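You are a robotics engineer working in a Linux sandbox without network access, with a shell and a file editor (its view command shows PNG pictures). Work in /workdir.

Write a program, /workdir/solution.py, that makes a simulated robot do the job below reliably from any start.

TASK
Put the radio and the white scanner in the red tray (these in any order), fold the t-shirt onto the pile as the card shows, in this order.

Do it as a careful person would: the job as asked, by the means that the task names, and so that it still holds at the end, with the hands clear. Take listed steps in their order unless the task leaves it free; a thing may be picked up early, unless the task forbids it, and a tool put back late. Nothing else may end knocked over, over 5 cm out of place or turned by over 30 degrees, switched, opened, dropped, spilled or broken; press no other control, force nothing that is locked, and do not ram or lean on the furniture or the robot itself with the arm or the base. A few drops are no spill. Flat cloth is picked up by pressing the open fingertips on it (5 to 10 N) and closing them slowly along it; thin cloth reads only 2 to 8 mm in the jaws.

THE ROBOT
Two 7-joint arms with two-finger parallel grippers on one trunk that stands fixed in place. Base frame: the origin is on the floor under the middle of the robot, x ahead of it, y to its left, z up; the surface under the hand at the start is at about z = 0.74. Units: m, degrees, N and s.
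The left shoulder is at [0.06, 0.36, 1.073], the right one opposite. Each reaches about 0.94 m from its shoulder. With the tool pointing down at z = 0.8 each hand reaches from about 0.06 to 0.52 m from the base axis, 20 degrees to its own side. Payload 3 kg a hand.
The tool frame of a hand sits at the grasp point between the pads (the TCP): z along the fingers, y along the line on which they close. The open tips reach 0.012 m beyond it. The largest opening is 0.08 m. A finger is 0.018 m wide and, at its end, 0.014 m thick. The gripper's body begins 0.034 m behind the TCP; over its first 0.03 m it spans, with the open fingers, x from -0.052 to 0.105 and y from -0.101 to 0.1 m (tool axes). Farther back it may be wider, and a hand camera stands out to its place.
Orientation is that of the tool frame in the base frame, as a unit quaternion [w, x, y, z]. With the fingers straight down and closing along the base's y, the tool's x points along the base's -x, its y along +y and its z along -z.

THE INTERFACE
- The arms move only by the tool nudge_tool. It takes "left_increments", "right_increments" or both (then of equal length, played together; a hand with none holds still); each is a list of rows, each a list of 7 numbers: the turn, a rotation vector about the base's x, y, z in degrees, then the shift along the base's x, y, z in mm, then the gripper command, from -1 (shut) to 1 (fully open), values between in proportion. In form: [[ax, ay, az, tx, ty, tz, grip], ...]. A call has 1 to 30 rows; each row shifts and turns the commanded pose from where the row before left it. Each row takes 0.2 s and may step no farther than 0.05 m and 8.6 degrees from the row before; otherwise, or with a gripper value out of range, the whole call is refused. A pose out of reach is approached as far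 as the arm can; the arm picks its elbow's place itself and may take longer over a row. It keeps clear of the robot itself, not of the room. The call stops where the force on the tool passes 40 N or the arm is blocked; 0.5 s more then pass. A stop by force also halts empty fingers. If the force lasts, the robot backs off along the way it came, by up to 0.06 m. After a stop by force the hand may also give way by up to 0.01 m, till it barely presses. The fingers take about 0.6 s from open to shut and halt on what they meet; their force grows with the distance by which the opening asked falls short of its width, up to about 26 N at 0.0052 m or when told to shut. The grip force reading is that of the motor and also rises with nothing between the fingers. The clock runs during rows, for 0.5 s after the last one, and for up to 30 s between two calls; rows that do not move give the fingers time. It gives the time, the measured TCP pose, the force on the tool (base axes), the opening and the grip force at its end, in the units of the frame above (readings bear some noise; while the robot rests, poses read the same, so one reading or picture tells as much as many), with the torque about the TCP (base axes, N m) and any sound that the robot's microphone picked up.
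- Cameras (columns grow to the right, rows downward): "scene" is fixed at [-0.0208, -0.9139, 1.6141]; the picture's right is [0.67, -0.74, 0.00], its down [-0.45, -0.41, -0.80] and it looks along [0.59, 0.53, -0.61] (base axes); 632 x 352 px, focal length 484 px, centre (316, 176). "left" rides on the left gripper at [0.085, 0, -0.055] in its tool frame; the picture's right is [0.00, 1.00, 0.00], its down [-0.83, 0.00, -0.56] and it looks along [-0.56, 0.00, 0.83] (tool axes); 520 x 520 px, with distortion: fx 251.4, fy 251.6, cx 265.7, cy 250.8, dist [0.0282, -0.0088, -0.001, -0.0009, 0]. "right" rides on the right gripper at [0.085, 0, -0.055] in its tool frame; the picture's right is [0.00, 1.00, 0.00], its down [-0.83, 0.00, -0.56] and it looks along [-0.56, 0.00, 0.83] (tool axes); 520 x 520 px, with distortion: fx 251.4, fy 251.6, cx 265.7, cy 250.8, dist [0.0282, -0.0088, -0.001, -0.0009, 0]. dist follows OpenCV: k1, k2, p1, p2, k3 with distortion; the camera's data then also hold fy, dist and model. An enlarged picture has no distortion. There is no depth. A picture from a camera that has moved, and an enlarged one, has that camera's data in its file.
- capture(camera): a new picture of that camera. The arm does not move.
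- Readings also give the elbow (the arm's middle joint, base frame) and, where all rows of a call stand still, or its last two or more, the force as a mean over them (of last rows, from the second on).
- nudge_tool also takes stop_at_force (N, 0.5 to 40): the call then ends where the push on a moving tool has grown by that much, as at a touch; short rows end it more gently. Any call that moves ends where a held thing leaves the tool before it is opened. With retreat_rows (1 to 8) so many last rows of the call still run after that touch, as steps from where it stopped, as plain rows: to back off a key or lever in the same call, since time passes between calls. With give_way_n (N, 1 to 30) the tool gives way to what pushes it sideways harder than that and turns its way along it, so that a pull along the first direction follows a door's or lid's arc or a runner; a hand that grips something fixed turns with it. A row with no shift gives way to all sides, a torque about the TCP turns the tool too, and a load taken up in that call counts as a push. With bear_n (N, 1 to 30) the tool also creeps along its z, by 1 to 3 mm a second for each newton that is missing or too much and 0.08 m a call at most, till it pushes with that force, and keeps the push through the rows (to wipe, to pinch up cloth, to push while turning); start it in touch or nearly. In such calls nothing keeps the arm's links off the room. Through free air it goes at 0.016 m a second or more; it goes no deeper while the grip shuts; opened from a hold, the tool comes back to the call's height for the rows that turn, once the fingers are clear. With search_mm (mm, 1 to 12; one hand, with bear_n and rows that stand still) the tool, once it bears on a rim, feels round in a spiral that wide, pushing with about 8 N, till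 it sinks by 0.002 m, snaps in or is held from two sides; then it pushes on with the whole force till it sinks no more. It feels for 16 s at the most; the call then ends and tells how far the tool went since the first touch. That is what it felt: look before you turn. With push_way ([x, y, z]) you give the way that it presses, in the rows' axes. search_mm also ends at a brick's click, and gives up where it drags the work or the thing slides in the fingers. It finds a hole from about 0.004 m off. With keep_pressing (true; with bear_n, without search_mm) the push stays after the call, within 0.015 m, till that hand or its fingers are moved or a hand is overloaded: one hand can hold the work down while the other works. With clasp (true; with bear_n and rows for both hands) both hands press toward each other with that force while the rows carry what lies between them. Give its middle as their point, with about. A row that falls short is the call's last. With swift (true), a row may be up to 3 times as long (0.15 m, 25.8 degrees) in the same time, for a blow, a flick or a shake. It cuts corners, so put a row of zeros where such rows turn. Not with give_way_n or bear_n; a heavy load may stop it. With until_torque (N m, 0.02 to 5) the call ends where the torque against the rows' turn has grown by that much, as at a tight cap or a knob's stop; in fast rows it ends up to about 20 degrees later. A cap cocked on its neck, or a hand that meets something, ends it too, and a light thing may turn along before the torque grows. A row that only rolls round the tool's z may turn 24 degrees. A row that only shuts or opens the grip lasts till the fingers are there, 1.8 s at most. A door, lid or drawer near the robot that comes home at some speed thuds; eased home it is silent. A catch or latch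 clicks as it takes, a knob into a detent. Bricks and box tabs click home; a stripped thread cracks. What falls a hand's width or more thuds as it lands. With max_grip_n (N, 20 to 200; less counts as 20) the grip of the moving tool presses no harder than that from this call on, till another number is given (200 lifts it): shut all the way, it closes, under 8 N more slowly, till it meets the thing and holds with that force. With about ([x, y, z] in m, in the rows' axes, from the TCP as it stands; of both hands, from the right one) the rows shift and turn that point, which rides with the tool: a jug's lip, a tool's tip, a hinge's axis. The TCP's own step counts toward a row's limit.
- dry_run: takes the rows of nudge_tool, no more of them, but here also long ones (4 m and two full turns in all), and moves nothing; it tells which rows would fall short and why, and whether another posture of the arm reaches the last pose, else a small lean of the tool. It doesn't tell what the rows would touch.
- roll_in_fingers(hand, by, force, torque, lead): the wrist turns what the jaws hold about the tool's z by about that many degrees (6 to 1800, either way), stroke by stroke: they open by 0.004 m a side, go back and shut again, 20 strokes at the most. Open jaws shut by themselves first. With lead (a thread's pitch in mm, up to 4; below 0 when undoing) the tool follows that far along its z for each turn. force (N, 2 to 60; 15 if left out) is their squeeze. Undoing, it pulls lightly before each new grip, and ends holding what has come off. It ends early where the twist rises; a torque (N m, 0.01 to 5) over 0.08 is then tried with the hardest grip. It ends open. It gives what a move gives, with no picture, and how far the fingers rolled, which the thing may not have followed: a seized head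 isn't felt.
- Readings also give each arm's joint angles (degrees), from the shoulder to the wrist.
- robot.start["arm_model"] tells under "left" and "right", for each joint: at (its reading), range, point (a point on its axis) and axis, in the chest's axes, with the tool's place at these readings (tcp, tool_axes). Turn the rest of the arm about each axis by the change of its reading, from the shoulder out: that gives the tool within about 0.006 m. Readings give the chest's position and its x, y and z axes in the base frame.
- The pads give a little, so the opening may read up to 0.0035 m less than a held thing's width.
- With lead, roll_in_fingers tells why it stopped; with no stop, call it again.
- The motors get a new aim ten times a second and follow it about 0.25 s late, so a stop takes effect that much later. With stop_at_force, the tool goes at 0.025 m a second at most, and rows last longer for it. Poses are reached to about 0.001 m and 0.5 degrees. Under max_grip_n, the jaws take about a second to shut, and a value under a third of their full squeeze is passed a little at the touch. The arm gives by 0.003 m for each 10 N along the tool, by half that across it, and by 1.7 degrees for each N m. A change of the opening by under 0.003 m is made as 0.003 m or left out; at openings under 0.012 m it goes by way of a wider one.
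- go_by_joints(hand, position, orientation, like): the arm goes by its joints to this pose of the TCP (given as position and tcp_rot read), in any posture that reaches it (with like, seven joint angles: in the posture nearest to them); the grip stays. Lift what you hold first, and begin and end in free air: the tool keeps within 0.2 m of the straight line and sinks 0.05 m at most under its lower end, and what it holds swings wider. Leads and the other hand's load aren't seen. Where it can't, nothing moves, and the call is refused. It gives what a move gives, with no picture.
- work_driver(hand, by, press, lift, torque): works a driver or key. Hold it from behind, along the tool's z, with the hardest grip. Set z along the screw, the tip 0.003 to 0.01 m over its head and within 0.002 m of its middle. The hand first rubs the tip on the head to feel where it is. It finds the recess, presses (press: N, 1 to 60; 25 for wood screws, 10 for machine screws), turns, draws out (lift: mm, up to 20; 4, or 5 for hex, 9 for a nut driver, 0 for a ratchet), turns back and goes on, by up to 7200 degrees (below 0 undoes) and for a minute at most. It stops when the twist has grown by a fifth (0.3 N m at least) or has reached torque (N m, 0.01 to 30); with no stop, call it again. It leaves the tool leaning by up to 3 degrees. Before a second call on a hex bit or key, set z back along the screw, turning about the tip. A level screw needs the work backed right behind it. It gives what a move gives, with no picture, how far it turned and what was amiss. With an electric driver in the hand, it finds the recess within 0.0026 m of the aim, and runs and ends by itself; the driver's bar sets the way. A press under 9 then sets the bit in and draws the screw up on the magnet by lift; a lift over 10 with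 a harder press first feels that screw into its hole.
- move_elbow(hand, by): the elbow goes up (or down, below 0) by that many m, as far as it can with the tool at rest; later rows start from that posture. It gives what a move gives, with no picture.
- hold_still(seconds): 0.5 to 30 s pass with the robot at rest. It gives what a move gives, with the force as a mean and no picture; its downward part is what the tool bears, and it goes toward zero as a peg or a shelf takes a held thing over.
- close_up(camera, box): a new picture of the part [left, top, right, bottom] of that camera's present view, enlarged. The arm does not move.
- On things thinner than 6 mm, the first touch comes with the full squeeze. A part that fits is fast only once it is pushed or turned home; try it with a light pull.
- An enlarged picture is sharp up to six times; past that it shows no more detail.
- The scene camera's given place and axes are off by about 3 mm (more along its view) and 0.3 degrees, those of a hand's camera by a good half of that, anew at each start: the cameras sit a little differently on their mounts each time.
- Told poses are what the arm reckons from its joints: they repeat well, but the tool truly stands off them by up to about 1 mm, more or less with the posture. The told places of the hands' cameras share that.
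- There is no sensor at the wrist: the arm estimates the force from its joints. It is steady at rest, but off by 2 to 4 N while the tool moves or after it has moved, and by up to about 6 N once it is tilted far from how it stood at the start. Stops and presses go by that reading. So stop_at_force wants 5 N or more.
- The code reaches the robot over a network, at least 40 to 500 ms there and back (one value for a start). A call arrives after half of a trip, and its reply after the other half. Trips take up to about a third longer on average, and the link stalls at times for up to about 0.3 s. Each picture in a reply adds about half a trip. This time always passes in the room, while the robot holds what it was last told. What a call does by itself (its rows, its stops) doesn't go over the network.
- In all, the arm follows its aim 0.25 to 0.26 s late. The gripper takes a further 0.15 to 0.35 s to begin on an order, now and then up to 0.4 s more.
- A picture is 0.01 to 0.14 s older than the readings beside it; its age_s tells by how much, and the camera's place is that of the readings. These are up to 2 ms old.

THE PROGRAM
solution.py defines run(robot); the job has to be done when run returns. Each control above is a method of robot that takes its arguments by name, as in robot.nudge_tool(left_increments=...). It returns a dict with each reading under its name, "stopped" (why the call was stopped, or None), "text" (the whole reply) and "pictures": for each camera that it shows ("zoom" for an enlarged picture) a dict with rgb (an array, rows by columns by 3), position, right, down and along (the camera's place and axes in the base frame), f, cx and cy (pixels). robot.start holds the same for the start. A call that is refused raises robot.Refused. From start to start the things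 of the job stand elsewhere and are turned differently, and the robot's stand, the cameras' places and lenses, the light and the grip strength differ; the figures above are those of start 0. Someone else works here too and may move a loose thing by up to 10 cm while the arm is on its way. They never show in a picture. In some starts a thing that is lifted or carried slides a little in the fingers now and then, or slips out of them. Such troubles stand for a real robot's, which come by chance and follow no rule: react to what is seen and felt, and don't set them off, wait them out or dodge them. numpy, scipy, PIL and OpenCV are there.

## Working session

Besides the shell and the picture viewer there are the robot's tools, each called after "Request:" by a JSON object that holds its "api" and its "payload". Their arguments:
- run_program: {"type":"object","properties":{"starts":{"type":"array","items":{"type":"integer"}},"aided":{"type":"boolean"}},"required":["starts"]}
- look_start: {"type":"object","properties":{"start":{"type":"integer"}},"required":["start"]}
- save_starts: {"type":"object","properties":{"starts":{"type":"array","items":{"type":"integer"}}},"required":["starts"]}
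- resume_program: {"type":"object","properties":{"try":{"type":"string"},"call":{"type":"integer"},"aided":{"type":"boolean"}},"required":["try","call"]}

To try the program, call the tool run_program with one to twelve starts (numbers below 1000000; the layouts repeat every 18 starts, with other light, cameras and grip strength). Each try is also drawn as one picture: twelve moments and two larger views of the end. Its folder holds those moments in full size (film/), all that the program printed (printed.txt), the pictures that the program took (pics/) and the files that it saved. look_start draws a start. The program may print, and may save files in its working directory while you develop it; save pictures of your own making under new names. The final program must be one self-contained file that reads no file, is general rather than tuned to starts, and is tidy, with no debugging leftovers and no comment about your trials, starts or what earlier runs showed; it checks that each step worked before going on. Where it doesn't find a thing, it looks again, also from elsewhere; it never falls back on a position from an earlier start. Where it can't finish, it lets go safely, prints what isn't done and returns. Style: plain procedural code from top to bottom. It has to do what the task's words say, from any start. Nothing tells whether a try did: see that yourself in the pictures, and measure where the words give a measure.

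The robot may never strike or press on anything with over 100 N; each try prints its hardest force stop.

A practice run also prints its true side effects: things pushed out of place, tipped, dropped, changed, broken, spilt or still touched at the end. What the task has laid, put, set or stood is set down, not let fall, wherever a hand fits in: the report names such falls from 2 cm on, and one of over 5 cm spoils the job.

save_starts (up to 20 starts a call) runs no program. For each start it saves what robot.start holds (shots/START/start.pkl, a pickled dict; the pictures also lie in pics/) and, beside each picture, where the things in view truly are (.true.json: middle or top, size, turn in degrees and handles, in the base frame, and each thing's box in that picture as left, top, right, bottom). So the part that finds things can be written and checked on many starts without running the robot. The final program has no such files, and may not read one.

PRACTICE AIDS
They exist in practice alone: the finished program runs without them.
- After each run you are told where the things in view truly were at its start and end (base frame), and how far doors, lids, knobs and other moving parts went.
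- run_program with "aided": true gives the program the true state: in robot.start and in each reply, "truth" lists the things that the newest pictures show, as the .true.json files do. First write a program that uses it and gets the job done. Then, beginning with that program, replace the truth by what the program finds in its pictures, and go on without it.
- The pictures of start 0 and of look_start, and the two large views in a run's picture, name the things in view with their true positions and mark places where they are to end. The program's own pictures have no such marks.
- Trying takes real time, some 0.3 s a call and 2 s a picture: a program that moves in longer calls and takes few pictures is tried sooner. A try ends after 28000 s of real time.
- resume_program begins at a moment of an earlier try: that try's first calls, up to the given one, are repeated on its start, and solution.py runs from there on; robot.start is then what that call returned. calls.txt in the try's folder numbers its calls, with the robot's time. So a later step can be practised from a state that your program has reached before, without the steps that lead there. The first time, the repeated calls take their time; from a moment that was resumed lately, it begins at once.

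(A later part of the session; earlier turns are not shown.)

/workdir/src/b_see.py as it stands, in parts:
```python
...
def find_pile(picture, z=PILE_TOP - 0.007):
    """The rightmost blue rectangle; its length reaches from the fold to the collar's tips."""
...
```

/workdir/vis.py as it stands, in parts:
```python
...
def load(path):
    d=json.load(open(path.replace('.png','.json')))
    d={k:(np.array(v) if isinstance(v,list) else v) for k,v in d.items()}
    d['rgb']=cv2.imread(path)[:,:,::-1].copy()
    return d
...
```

View /workdir/tmp/fin.png

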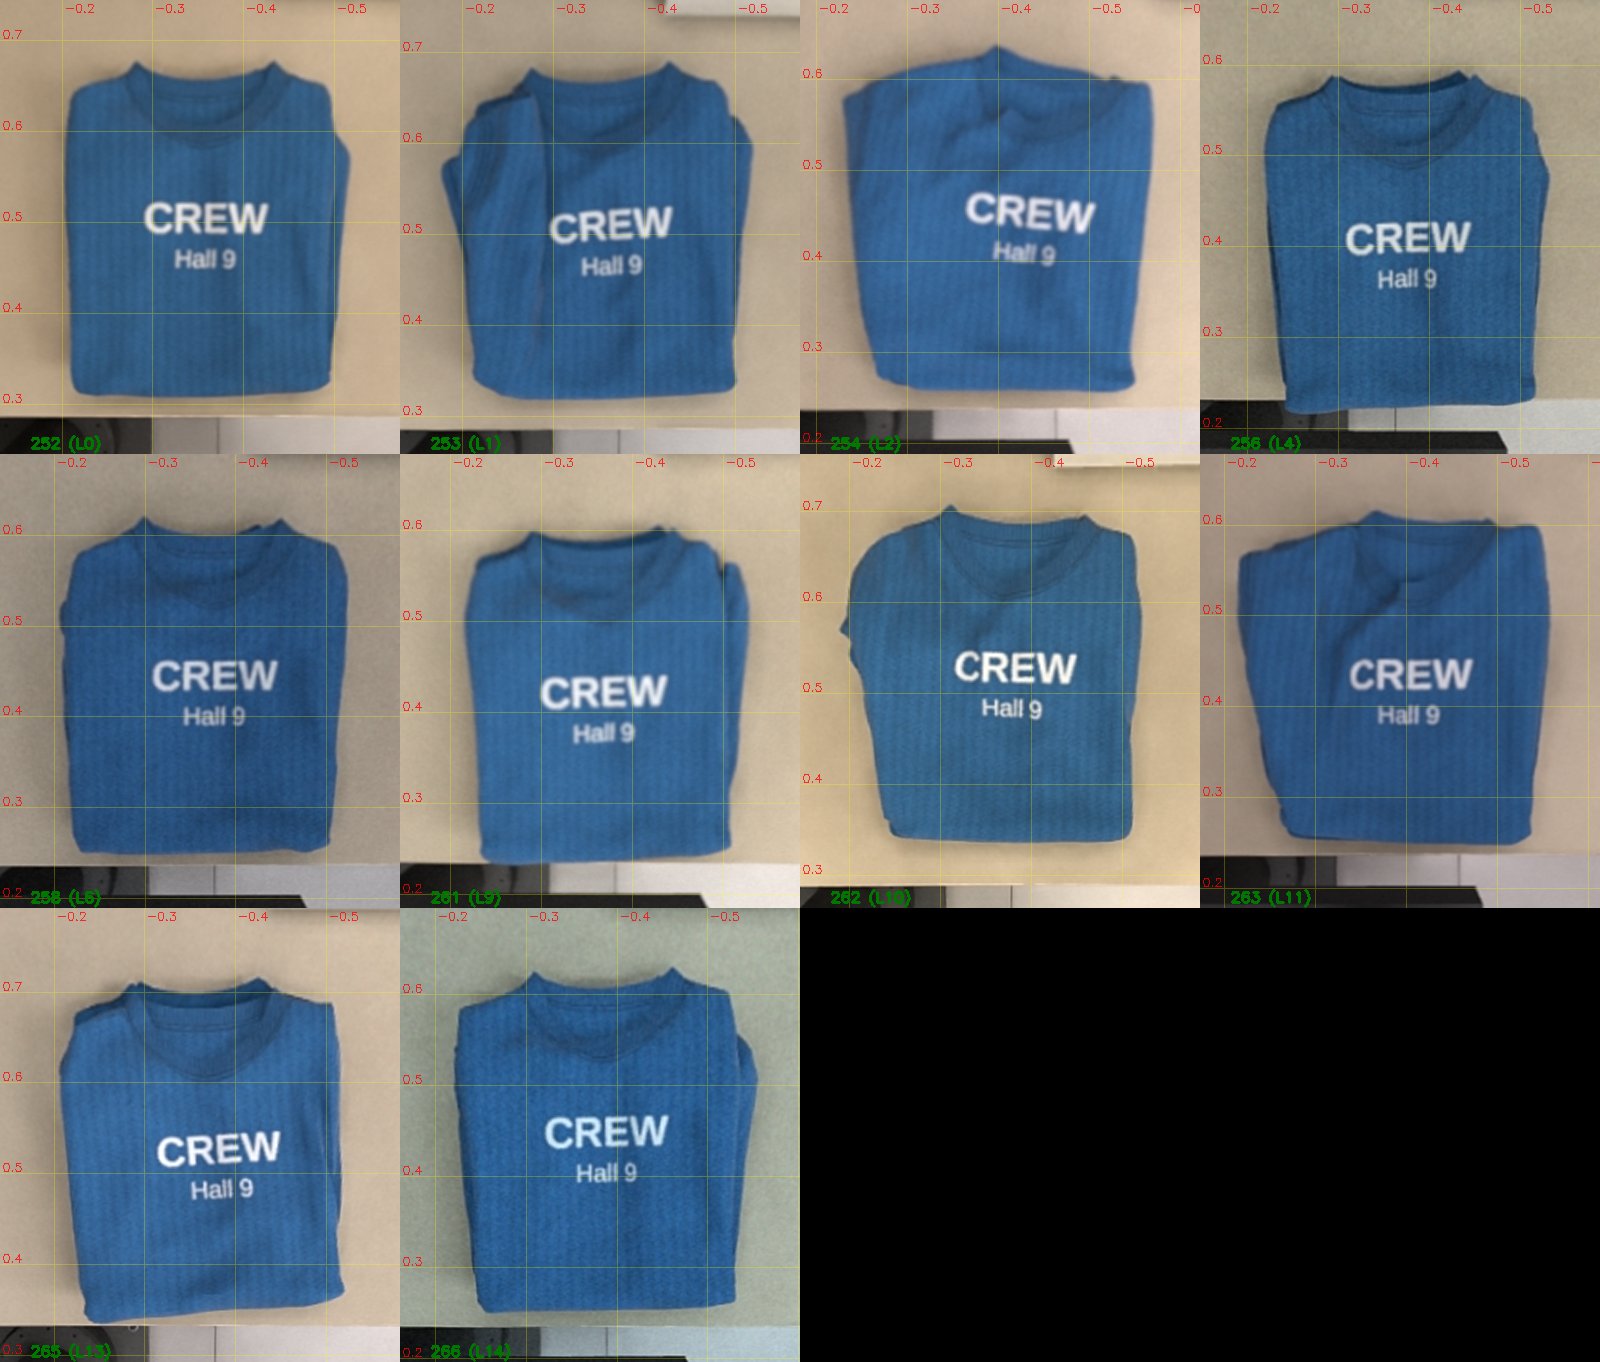

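View /workdir/tmp/pk.png

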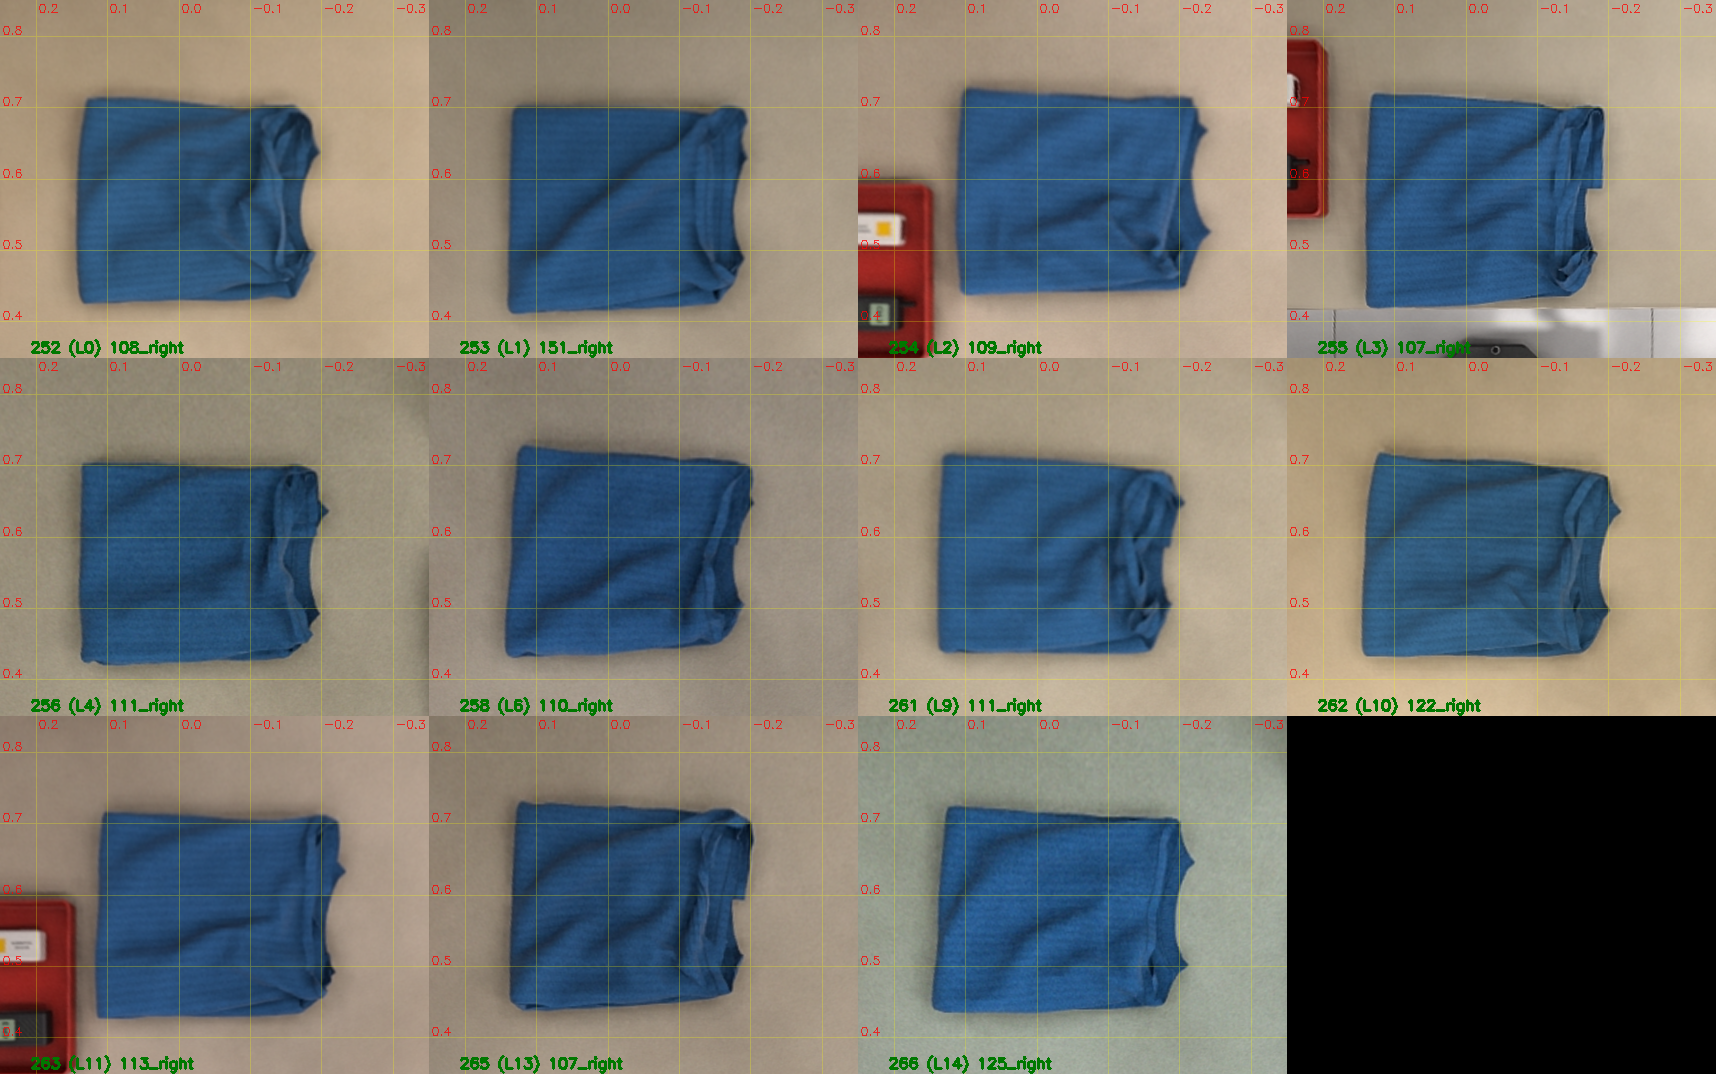

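```bash
cd /workdir
for k in 252 253 254 255 256 258 261 262 263 265 266 268; do echo $k $(grep -m1 find_table_edge runs/018_start$k/log.txt | cut -c25-) $(grep -m1 'find_pile' runs/018_start$k/log.txt| cut -c20-) $(grep -m1 'find_tray' runs/018_start$k/log.txt| cut -c20-); done; grep -n -A3 -B3 SHORT runs/018_start256/log.txt | cut -c1-330 | tail -30; tail -15 runs/018_start255/log.txt | cut -c1-250; ls runs | grep -e 015 -e 016 | tr '\n' ' '; cat tmp/t4.py | head -30; cat vis.py
```

```text
252 -> 0.2710 > ([0.4948, -0.6239] -0.5414 0.3497 0.2721) > ([0.52, 0.37] 0.0000 0.2410 0.1530)
253 -> 0.2701 > ([0.5128, -0.5545] 4.8592 0.3509 0.2730) > ([0.52, 0.369] 0.0000 0.2410 0.1510)
254 -> 0.2221 > ([0.4414, -0.7391] 0.7169 0.3540 0.2777) > ([0.471, 0.219] 0.0000 0.2390 0.1470)
255 -> 0.4173 > ([0.6596, -0.674] 6.7555 0.3537 0.2786) > ([0.669, 0.271] 0.0000 0.2390 0.1470)
256 -> 0.2171 > ([0.4226, -0.5099] 1.6220 0.3530 0.2740) > ([0.467, 0.416] 0.0000 0.2390 0.1530)
258 -> 0.2214 > ([0.4379, -0.5649] -2.2576 0.3533 0.2745) > ([0.471, 0.367] 0.0000 0.2390 0.1510)
261 -> 0.2203 > ([0.4434, -0.6265] 7.1022 0.3512 0.2734) > ([0.469, 0.368] 0.0000 0.2390 0.1490)
262 -> 0.2710 > ([0.5161, -0.5387] -6.4112 0.3502 0.2716) > ([0.519, 0.369] 0.0000 0.2390 0.1510)
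263 -> 0.2221 > ([0.4412, -0.7665] 5.1507 0.3544 0.2787) > ([0.471, 0.221] 0.0000 0.2390 0.1470)
265 -> 0.3210 > ([0.5571, -0.5792] -10.4306 0.3536 0.2754) > ([0.57, 0.37] 0.0000 0.2370 0.1490)
266 -> 0.2198 > ([0.4494, -0.5328] -0.4356 0.3550 0.2766) > ([0.47, 0.371] 0.0000 0.2410 0.1510)
268 -> 0.2180 > ([0.469, 0.371] 0.0000 0.2390 0.1510)
131-102 turn_over_on:696             t=243/1105 l [ 0.255 -0.249  0.806] F[2.3, -0.8, 4.5] o0.0056 r [ 0.263 -0.498  0.806] F[1.6, -0.4, 2.6] o0.0058 
132-103 turn_over_on:698/release:404 t=246/1134 l [ 0.254 -0.25   0.805] F[-0.4, 0.5, 2.4] o0.0397 r [ 0.262 -0.498  0.805] F[0.7, 0.0, 0.1] o0.0397 
133-104 turn_over_on:698/release:406 t=248/1155 l [ 0.229 -0.251  0.863] F[-0.9, 0.4, 1.1] o0.0397 r [ 0.237 -0.498  0.856] F[-0.3, 0.3, 0.2] o0.0397 
134:   SHORT left : row 4 (row 4: the arm would meet the other arm; short by 0.012 m and 0.0 degrees) | right : row 4 (row 4: the arm would meet the other arm; short by 0.019 m and 0.0 degrees) [19.9, 44.5, 52.7, 117.0, -62.8, 26.7, 25.4] [-102.1, -63.1, 80.0, 173.8, 75.7, 79.5, -6.5]
135-105 turn_over_on:698/release:406 t=249/1156 l [ 0.229 -0.251  0.863] F[-1.2, 0.7, 0.7] o0.0733 r [ 0.237 -0.498  0.856] F[-0.3, 0.3, 0.3] o0.0797 STOP stopped in row 1 (left hand): the arm was blocked (arm near the other arm); the commanded pose is now the measured one
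136:   SHORT left : row 1 (row 1: the arm would meet the other arm; short by 0.014 m and 0.0 degrees) | right : row 1 (row 1: the arm would meet the other arm; short by 0.019 m and 0.0 degrees) [19.9, 44.5, 52.7, 117.0, -62.8, 26.7, 25.3] [-102.2, -63.0, 80.0, 173.8, 75.6, 79.4, -6.4]
137-106 search:377/go:351            t=252/1158 l [0.45 0.45 1.15] F[-0.2, 0.7, 1.2] o0.0795 
138-107 search:377/go:351            t=256/1161 r [ 0.458 -0.369  1.28 ] F[0.5, 2.8, -0.4] o0.0797 
139-108 search:377/capture:359       PIC right
 80 look_at_shir:487/go:351      t=176/890 l [0.45  0.45  1.151] F[1.1, -1.4, -0.7] o0.0798 
 81 look_at_shir:487/go:351      t=181/894 r [ 0.564 -0.071  1.28 ] F[1.0, -0.2, -1.0] o0.0796 
 82 look_at_shir:487/capture:359 PIC right
 83 slide_pile:656               t=187/899 r [ 0.724 -0.806  0.966] F[-0.6, -1.8, -1.1] o0.0796 
   SHORT right : row 20 (row 20: the arm is stretched; short by 0.044 m and 5.0 degrees) [-29.6, -29.7, 13.9, 135.6, 7.1, 73.5, -19.3] [-32.0, 65.5, -5.7, 30.2, 4.9, 84.4, -127.0]
 84 slide_pile:656               t=188/901 r [ 0.724 -0.817  0.914] F[-0.9, -1.5, -2.0] o0.0796 
   SHORT right : row 2 (row 2: the arm is stretched; short by 0.032 m and 1.0 degrees) [-29.6, -29.7, 13.9, 135.5, 7.1, 73.5, -19.3] [-33.2, 73.4, -5.2, 23.5, 4.7, 82.9, -128.7]
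 85 slide_pile:657               t=190/902 r [ 0.725 -0.821  0.886] F[-0.3, -1.0, 0.0] o0.0796 
   SHORT right : row 1 (row 1: the arm is stretched; short by 0.01 m and 0.0 degrees) [-29.6, -29.7, 13.9, 135.5, 7.1, 73.5, -19.3] [-33.3, 74.1, -4.9, 26.5, 4.5, 79.0, -130.0]
 86 let_go:416                   t=191/903 l [0.45 0.45 1.15] F[0.9, -1.7, 0.2] o0.0798 
 87 let_go:417                   t=192/903 l [0.45 0.45 1.15] F[0.8, -1.7, 0.1] o0.0798 
 88 let_go:416                   t=193/904 r [ 0.725 -0.821  0.886] F[-0.4, -1.0, 0.0] o0.0796 
 89 let_go:417                   t=194/905 r [ 0.722 -0.82   0.928] F[-0.6, -1.0, -0.2] o0.0796 
   SHORT right : row 2 (row 2: the arm is stretched; short by 0.022 m and 0.0 degrees) [-29.6, -29.7, 14.0, 135.5, 7.1, 73.5, -19.3] [-33.4, 70.6, -4.6, 26.6, 4.0, 82.3, -129.9]
 90                              PIC scene
015_start216 015_start217 015_start218 015_start219 015_start220 015_start221 015_start222 015_start223 015_start224 015_start225 015_start226 015_start227 016_start228 016_start229 016_start230 016_start231 016_start232 016_start233 import sys,glob,json,re; sys.path.insert(0,'.')
from vis import load
exec(open('src/a_head.py').read()+open('src/b_see.py').read())
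from multiprocessing import Pool
def one(d):
    out=[]
    log=open(d+'/log.txt').read()
    now['table_edge']=float(re.search(r'find_table_edge\(\) -> (\S+)',log)[1])
    ns=[int(l.split()[0]) for l in log.split('\n') if l.endswith('PIC left')]
    T=[json.loads(l) for l in open(d+'/truth.txt')]
    for n,f in zip(ns,sorted(glob.glob(d+'/pics/*_left.png'))[1:]):
        P=load(f); tt={t['name']:t for m,t in T if m==n and 'centre' in t}
        for a,m in (('radio','radio'),('scanner','white scanner')):
            b=find_thing(P,a); t=tt.get(m); hi=P['position'][2]>1.2
            if t is None:
                if b is not None: out.append((a,hi,'FALSE',f,b))
                continue
            c=np.array(t['centre'][:2])
            if not hi and length(c-P['position'][:2])>0.1: continue
            if b is None: out.append((a,hi,'MISS',f,c)); continue
            e=b.middle-c; y=t['yaw']
            out.append((a,hi,'ok',f,[e@heading(y)*1000,e@heading(y+90)*1000,nearest_turn(b.yaw-y,0),b.length*1000,b.width*1000]))
    return out
R=sum(Pool(8).map(one,sum([glob.glob(f'runs/{r}_*') for r in sys.argv[1:]],[])),[])
for r in R:
    if r[2]!='ok' or max(abs(r[4][0]),abs(r[4][1]))>(12 if r[1] else 6) or abs(r[4][2])>6: print(*r[:4],np.round(r[4],2) if r[2]!='FALSE' else r[4])
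for a in SIZE:
    for hi in (1,0):
        E=np.array([r[4] for r in R if r[:3]==(a,hi,'ok')]); print(a,hi,len(E),E.min(0).round(),E.max(0).round())
import cv2, json, numpy as np
def load(path):
    d=json.load(open(path.replace('.png','.json')))
    d={k:(np.array(v) if isinstance(v,list) else v) for k,v in d.items()}
    d['rgb']=cv2.imread(path)[:,:,::-1].copy()
    return d
def project(pic,P):
    d=np.asarray(P,float)-pic['position']
    z=d@pic['along']; x=d@pic['right']/z; y=d@pic['down']/z
    if pic.get('dist') is not None:
        k1,k2,p1,p2,k3=pic['dist']; r2=np.minimum(x*x+y*y,2.5); g=1+k1*r2+k2*r2**2+k3*r2**3
        x,y=x*g+2*p1*x*y+p2*(r2+2*x*x), y*g+p1*(r2+2*y*y)+2*p2*x*y
    u=pic['f']*x+pic['cx']; v=pic.get('fy',pic['f'])*y+pic['cy']
    u=np.where(z>0.01,u,-1e4)
    return np.stack([u,v],-1)
def ortho(pic,z=0.742,x0=0.1,x1=1.1,y0=-0.9,y1=0.7,res=0.0015,grid=True):
    xs=np.arange(x1,x0,-res); ys=np.arange(y1,y0,-res)
    X,Y=np.meshgrid(xs,ys,indexing='ij')
    uv=project(pic,np.stack([X,Y,np.full_like(X,z)],-1)).astype(np.float32)
    im=cv2.remap(pic['rgb'][:,:,::-1],uv[...,0],uv[...,1],cv2.INTER_CUBIC)
    if grid:
        ov=im.copy()
        for x in np.arange(np.ceil(x0*10)/10,x1,0.1):
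            r=int(round((x1-x)/res)); cv2.line(ov,(0,r),(im.shape[1],r),(0,255,255),1); cv2.putText(im,'%.1f'%x,(2,r-2),0,0.4,(0,0,255),1)
        for y in np.arange(np.ceil(y0*10)/10,y1,0.1):
            c=int(round((y1-y)/res)); cv2.line(ov,(c,0),(c,im.shape[0]),(0,255,255),1); cv2.putText(im,'%.1f'%y,(c+2,12),0,0.4,(0,0,255),1)
        im=cv2.addWeighted(im,0.75,ov,0.25,0)
    return im
```

```bash
cd /workdir; cat > tmp/t5.py <<'E'
import sys,glob; sys.path.insert(0,'.')
from vis import load
exec(open('src/a_head.py').read()+open('src/b_see.py').read())
for d in sorted(glob.glob('runs/015_*')+glob.glob('runs/016_*')):
    k=int(d.split('start')[-1])
    for f in sorted(glob.glob(d+'/pics/*_right.png'))[1:]:
        P=load(f)
        b=find_pile(P)
        if b is not None and b.middle[1]<-0.45: print(k%18,np.round(b.middle,3),round(b.yaw,1)); break
E
python3 tmp/t5.py; python3 - <<'E'
import json,glob
for f in glob.glob('/workdir/shots/3/pics/*.true.json'):
    for t in json.load(open(f)) if isinstance(json.load(open(f)),list) else json.load(open(f))['things']:
        print({k:v for k,v in t.items() if k!='box'})
E
```

```text
0 [ 0.497 -0.624] -0.5
1 [ 0.512 -0.555] 4.8
3 [ 0.662 -0.677] 6.8
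5 [ 0.515 -0.708] 2.5
7 [ 0.514 -0.566] -2.0
8 [ 0.504 -0.562] 0.8
10 [ 0.517 -0.535] -7.8
12 [ 0.471 -0.686] 2.7
13 [ 0.559 -0.577] -11.8
14 [ 0.453 -0.527] -2.4
15 [ 0.506 -0.542] -1.8
17 [ 0.549 -0.613] 7.3
{'name': 'radio', 'centre': [0.556, -0.043, 0.753], 'size': [0.099, 0.048, 0.026], 'yaw': -142.0, 'tilt': 0, 'foot_top_z': [0.74, 0.766]}
{'name': 'red tray', 'top': [0.67, 0.27, 0.744], 'size': [0.14, 0.23], 'yaw': -90.0}
{'name': 'white scanner', 'centre': [0.706, 0.061, 0.751], 'size': [0.076, 0.042, 0.022], 'yaw': -19.0, 'tilt': 0, 'foot_top_z': [0.74, 0.762]}
{'name': 'blue t-shirt', 'centre': [0.701, -0.306, 0.762], 'corners': [[0.484, -0.265, 0.742], [0.625, -0.482, 0.751], [0.932, -0.284, 0.752], [0.81, -0.024, 0.745]], 'top_z': 0.852, 'own_corners': [[0.668, -0.382, 0.743], [0.484, -0.265, 0.742], [0.834, -0.033, 0.748], [0.615, -0.447, 0.741]], 'lies_open': 0.37, 'neck': [0.905, -0.34, 0.742]}
{'name': 'red tray', 'centre': [0.67, 0.27, 0.755], 'size': [0.15, 0.24, 0.03], 'yaw': -90.0, 'tilt': 0, 'foot_top_z': [0.74, 0.77]}
{'name': 'radio', 'centre': [0.556, -0.043, 0.753], 'size': [0.099, 0.048, 0.026], 'yaw': -142.0, 'tilt': 0, 'foot_top_z': [0.74, 0.766]}
{'name': 'red tray', 'top': [0.67, 0.27, 0.744], 'size': [0.14, 0.23], 'yaw': -90.0}
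{'name': 'white scanner', 'centre': [0.706, 0.061, 0.751], 'size': [0.076, 0.042, 0.022], 'yaw': -19.0, 'tilt': 0, 'foot_top_z': [0.74, 0.762]}
{'name': 'blue t-shirt', 'centre': [0.701, -0.306, 0.762], 'corners': [[0.484, -0.265, 0.742], [0.625, -0.482, 0.751], [0.932, -0.284, 0.752], [0.81, -0.024, 0.745]], 'top_z': 0.852, 'own_corners': [[0.668, -0.382, 0.743], [0.484, -0.265, 0.742], [0.834, -0.033, 0.748], [0.615, -0.447, 0.741]], 'lies_open': 0.37, 'neck': [0.905, -0.34, 0.742]}
{'name': 'red tray', 'centre': [0.67, 0.27, 0.755], 'size': [0.15, 0.24, 0.03], 'yaw': -90.0, 'tilt': 0, 'foot_top_z': [0.74, 0.77]}
{'name': 'radio', 'centre': [0.556, -0.043, 0.753], 'size': [0.099, 0.048, 0.026], 'yaw': -142.0, 'tilt': 0, 'foot_top_z': [0.74, 0.766]}
{'name': 'red tray', 'top': [0.67, 0.27, 0.744], 'size': [0.14, 0.23], 'yaw': -90.0}
{'name': 'white scanner', 'centre': [0.706, 0.061, 0.751], 'size': [0.076, 0.042, 0.022], 'yaw': -19.0, 'tilt': 0, 'foot_top_z': [0.74, 0.762]}
{'name': 'blue t-shirt', 'centre': [0.701, -0.306, 0.762], 'corners': [[0.484, -0.265, 0.742], [0.625, -0.482, 0.751], [0.932, -0.284, 0.752], [0.81, -0.024, 0.745]], 'top_z': 0.852, 'own_corners': [[0.668, -0.382, 0.743], [0.484, -0.265, 0.742], [0.834, -0.033, 0.748], [0.615, -0.447, 0.741]], 'lies_open': 0.37, 'neck': [0.905, -0.34, 0.742]}
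{'name': 'red tray', 'centre': [0.67, 0.27, 0.755], 'size': [0.15, 0.24, 0.03], 'yaw': -90.0, 'tilt': 0, 'foot_top_z': [0.74, 0.77]}
```

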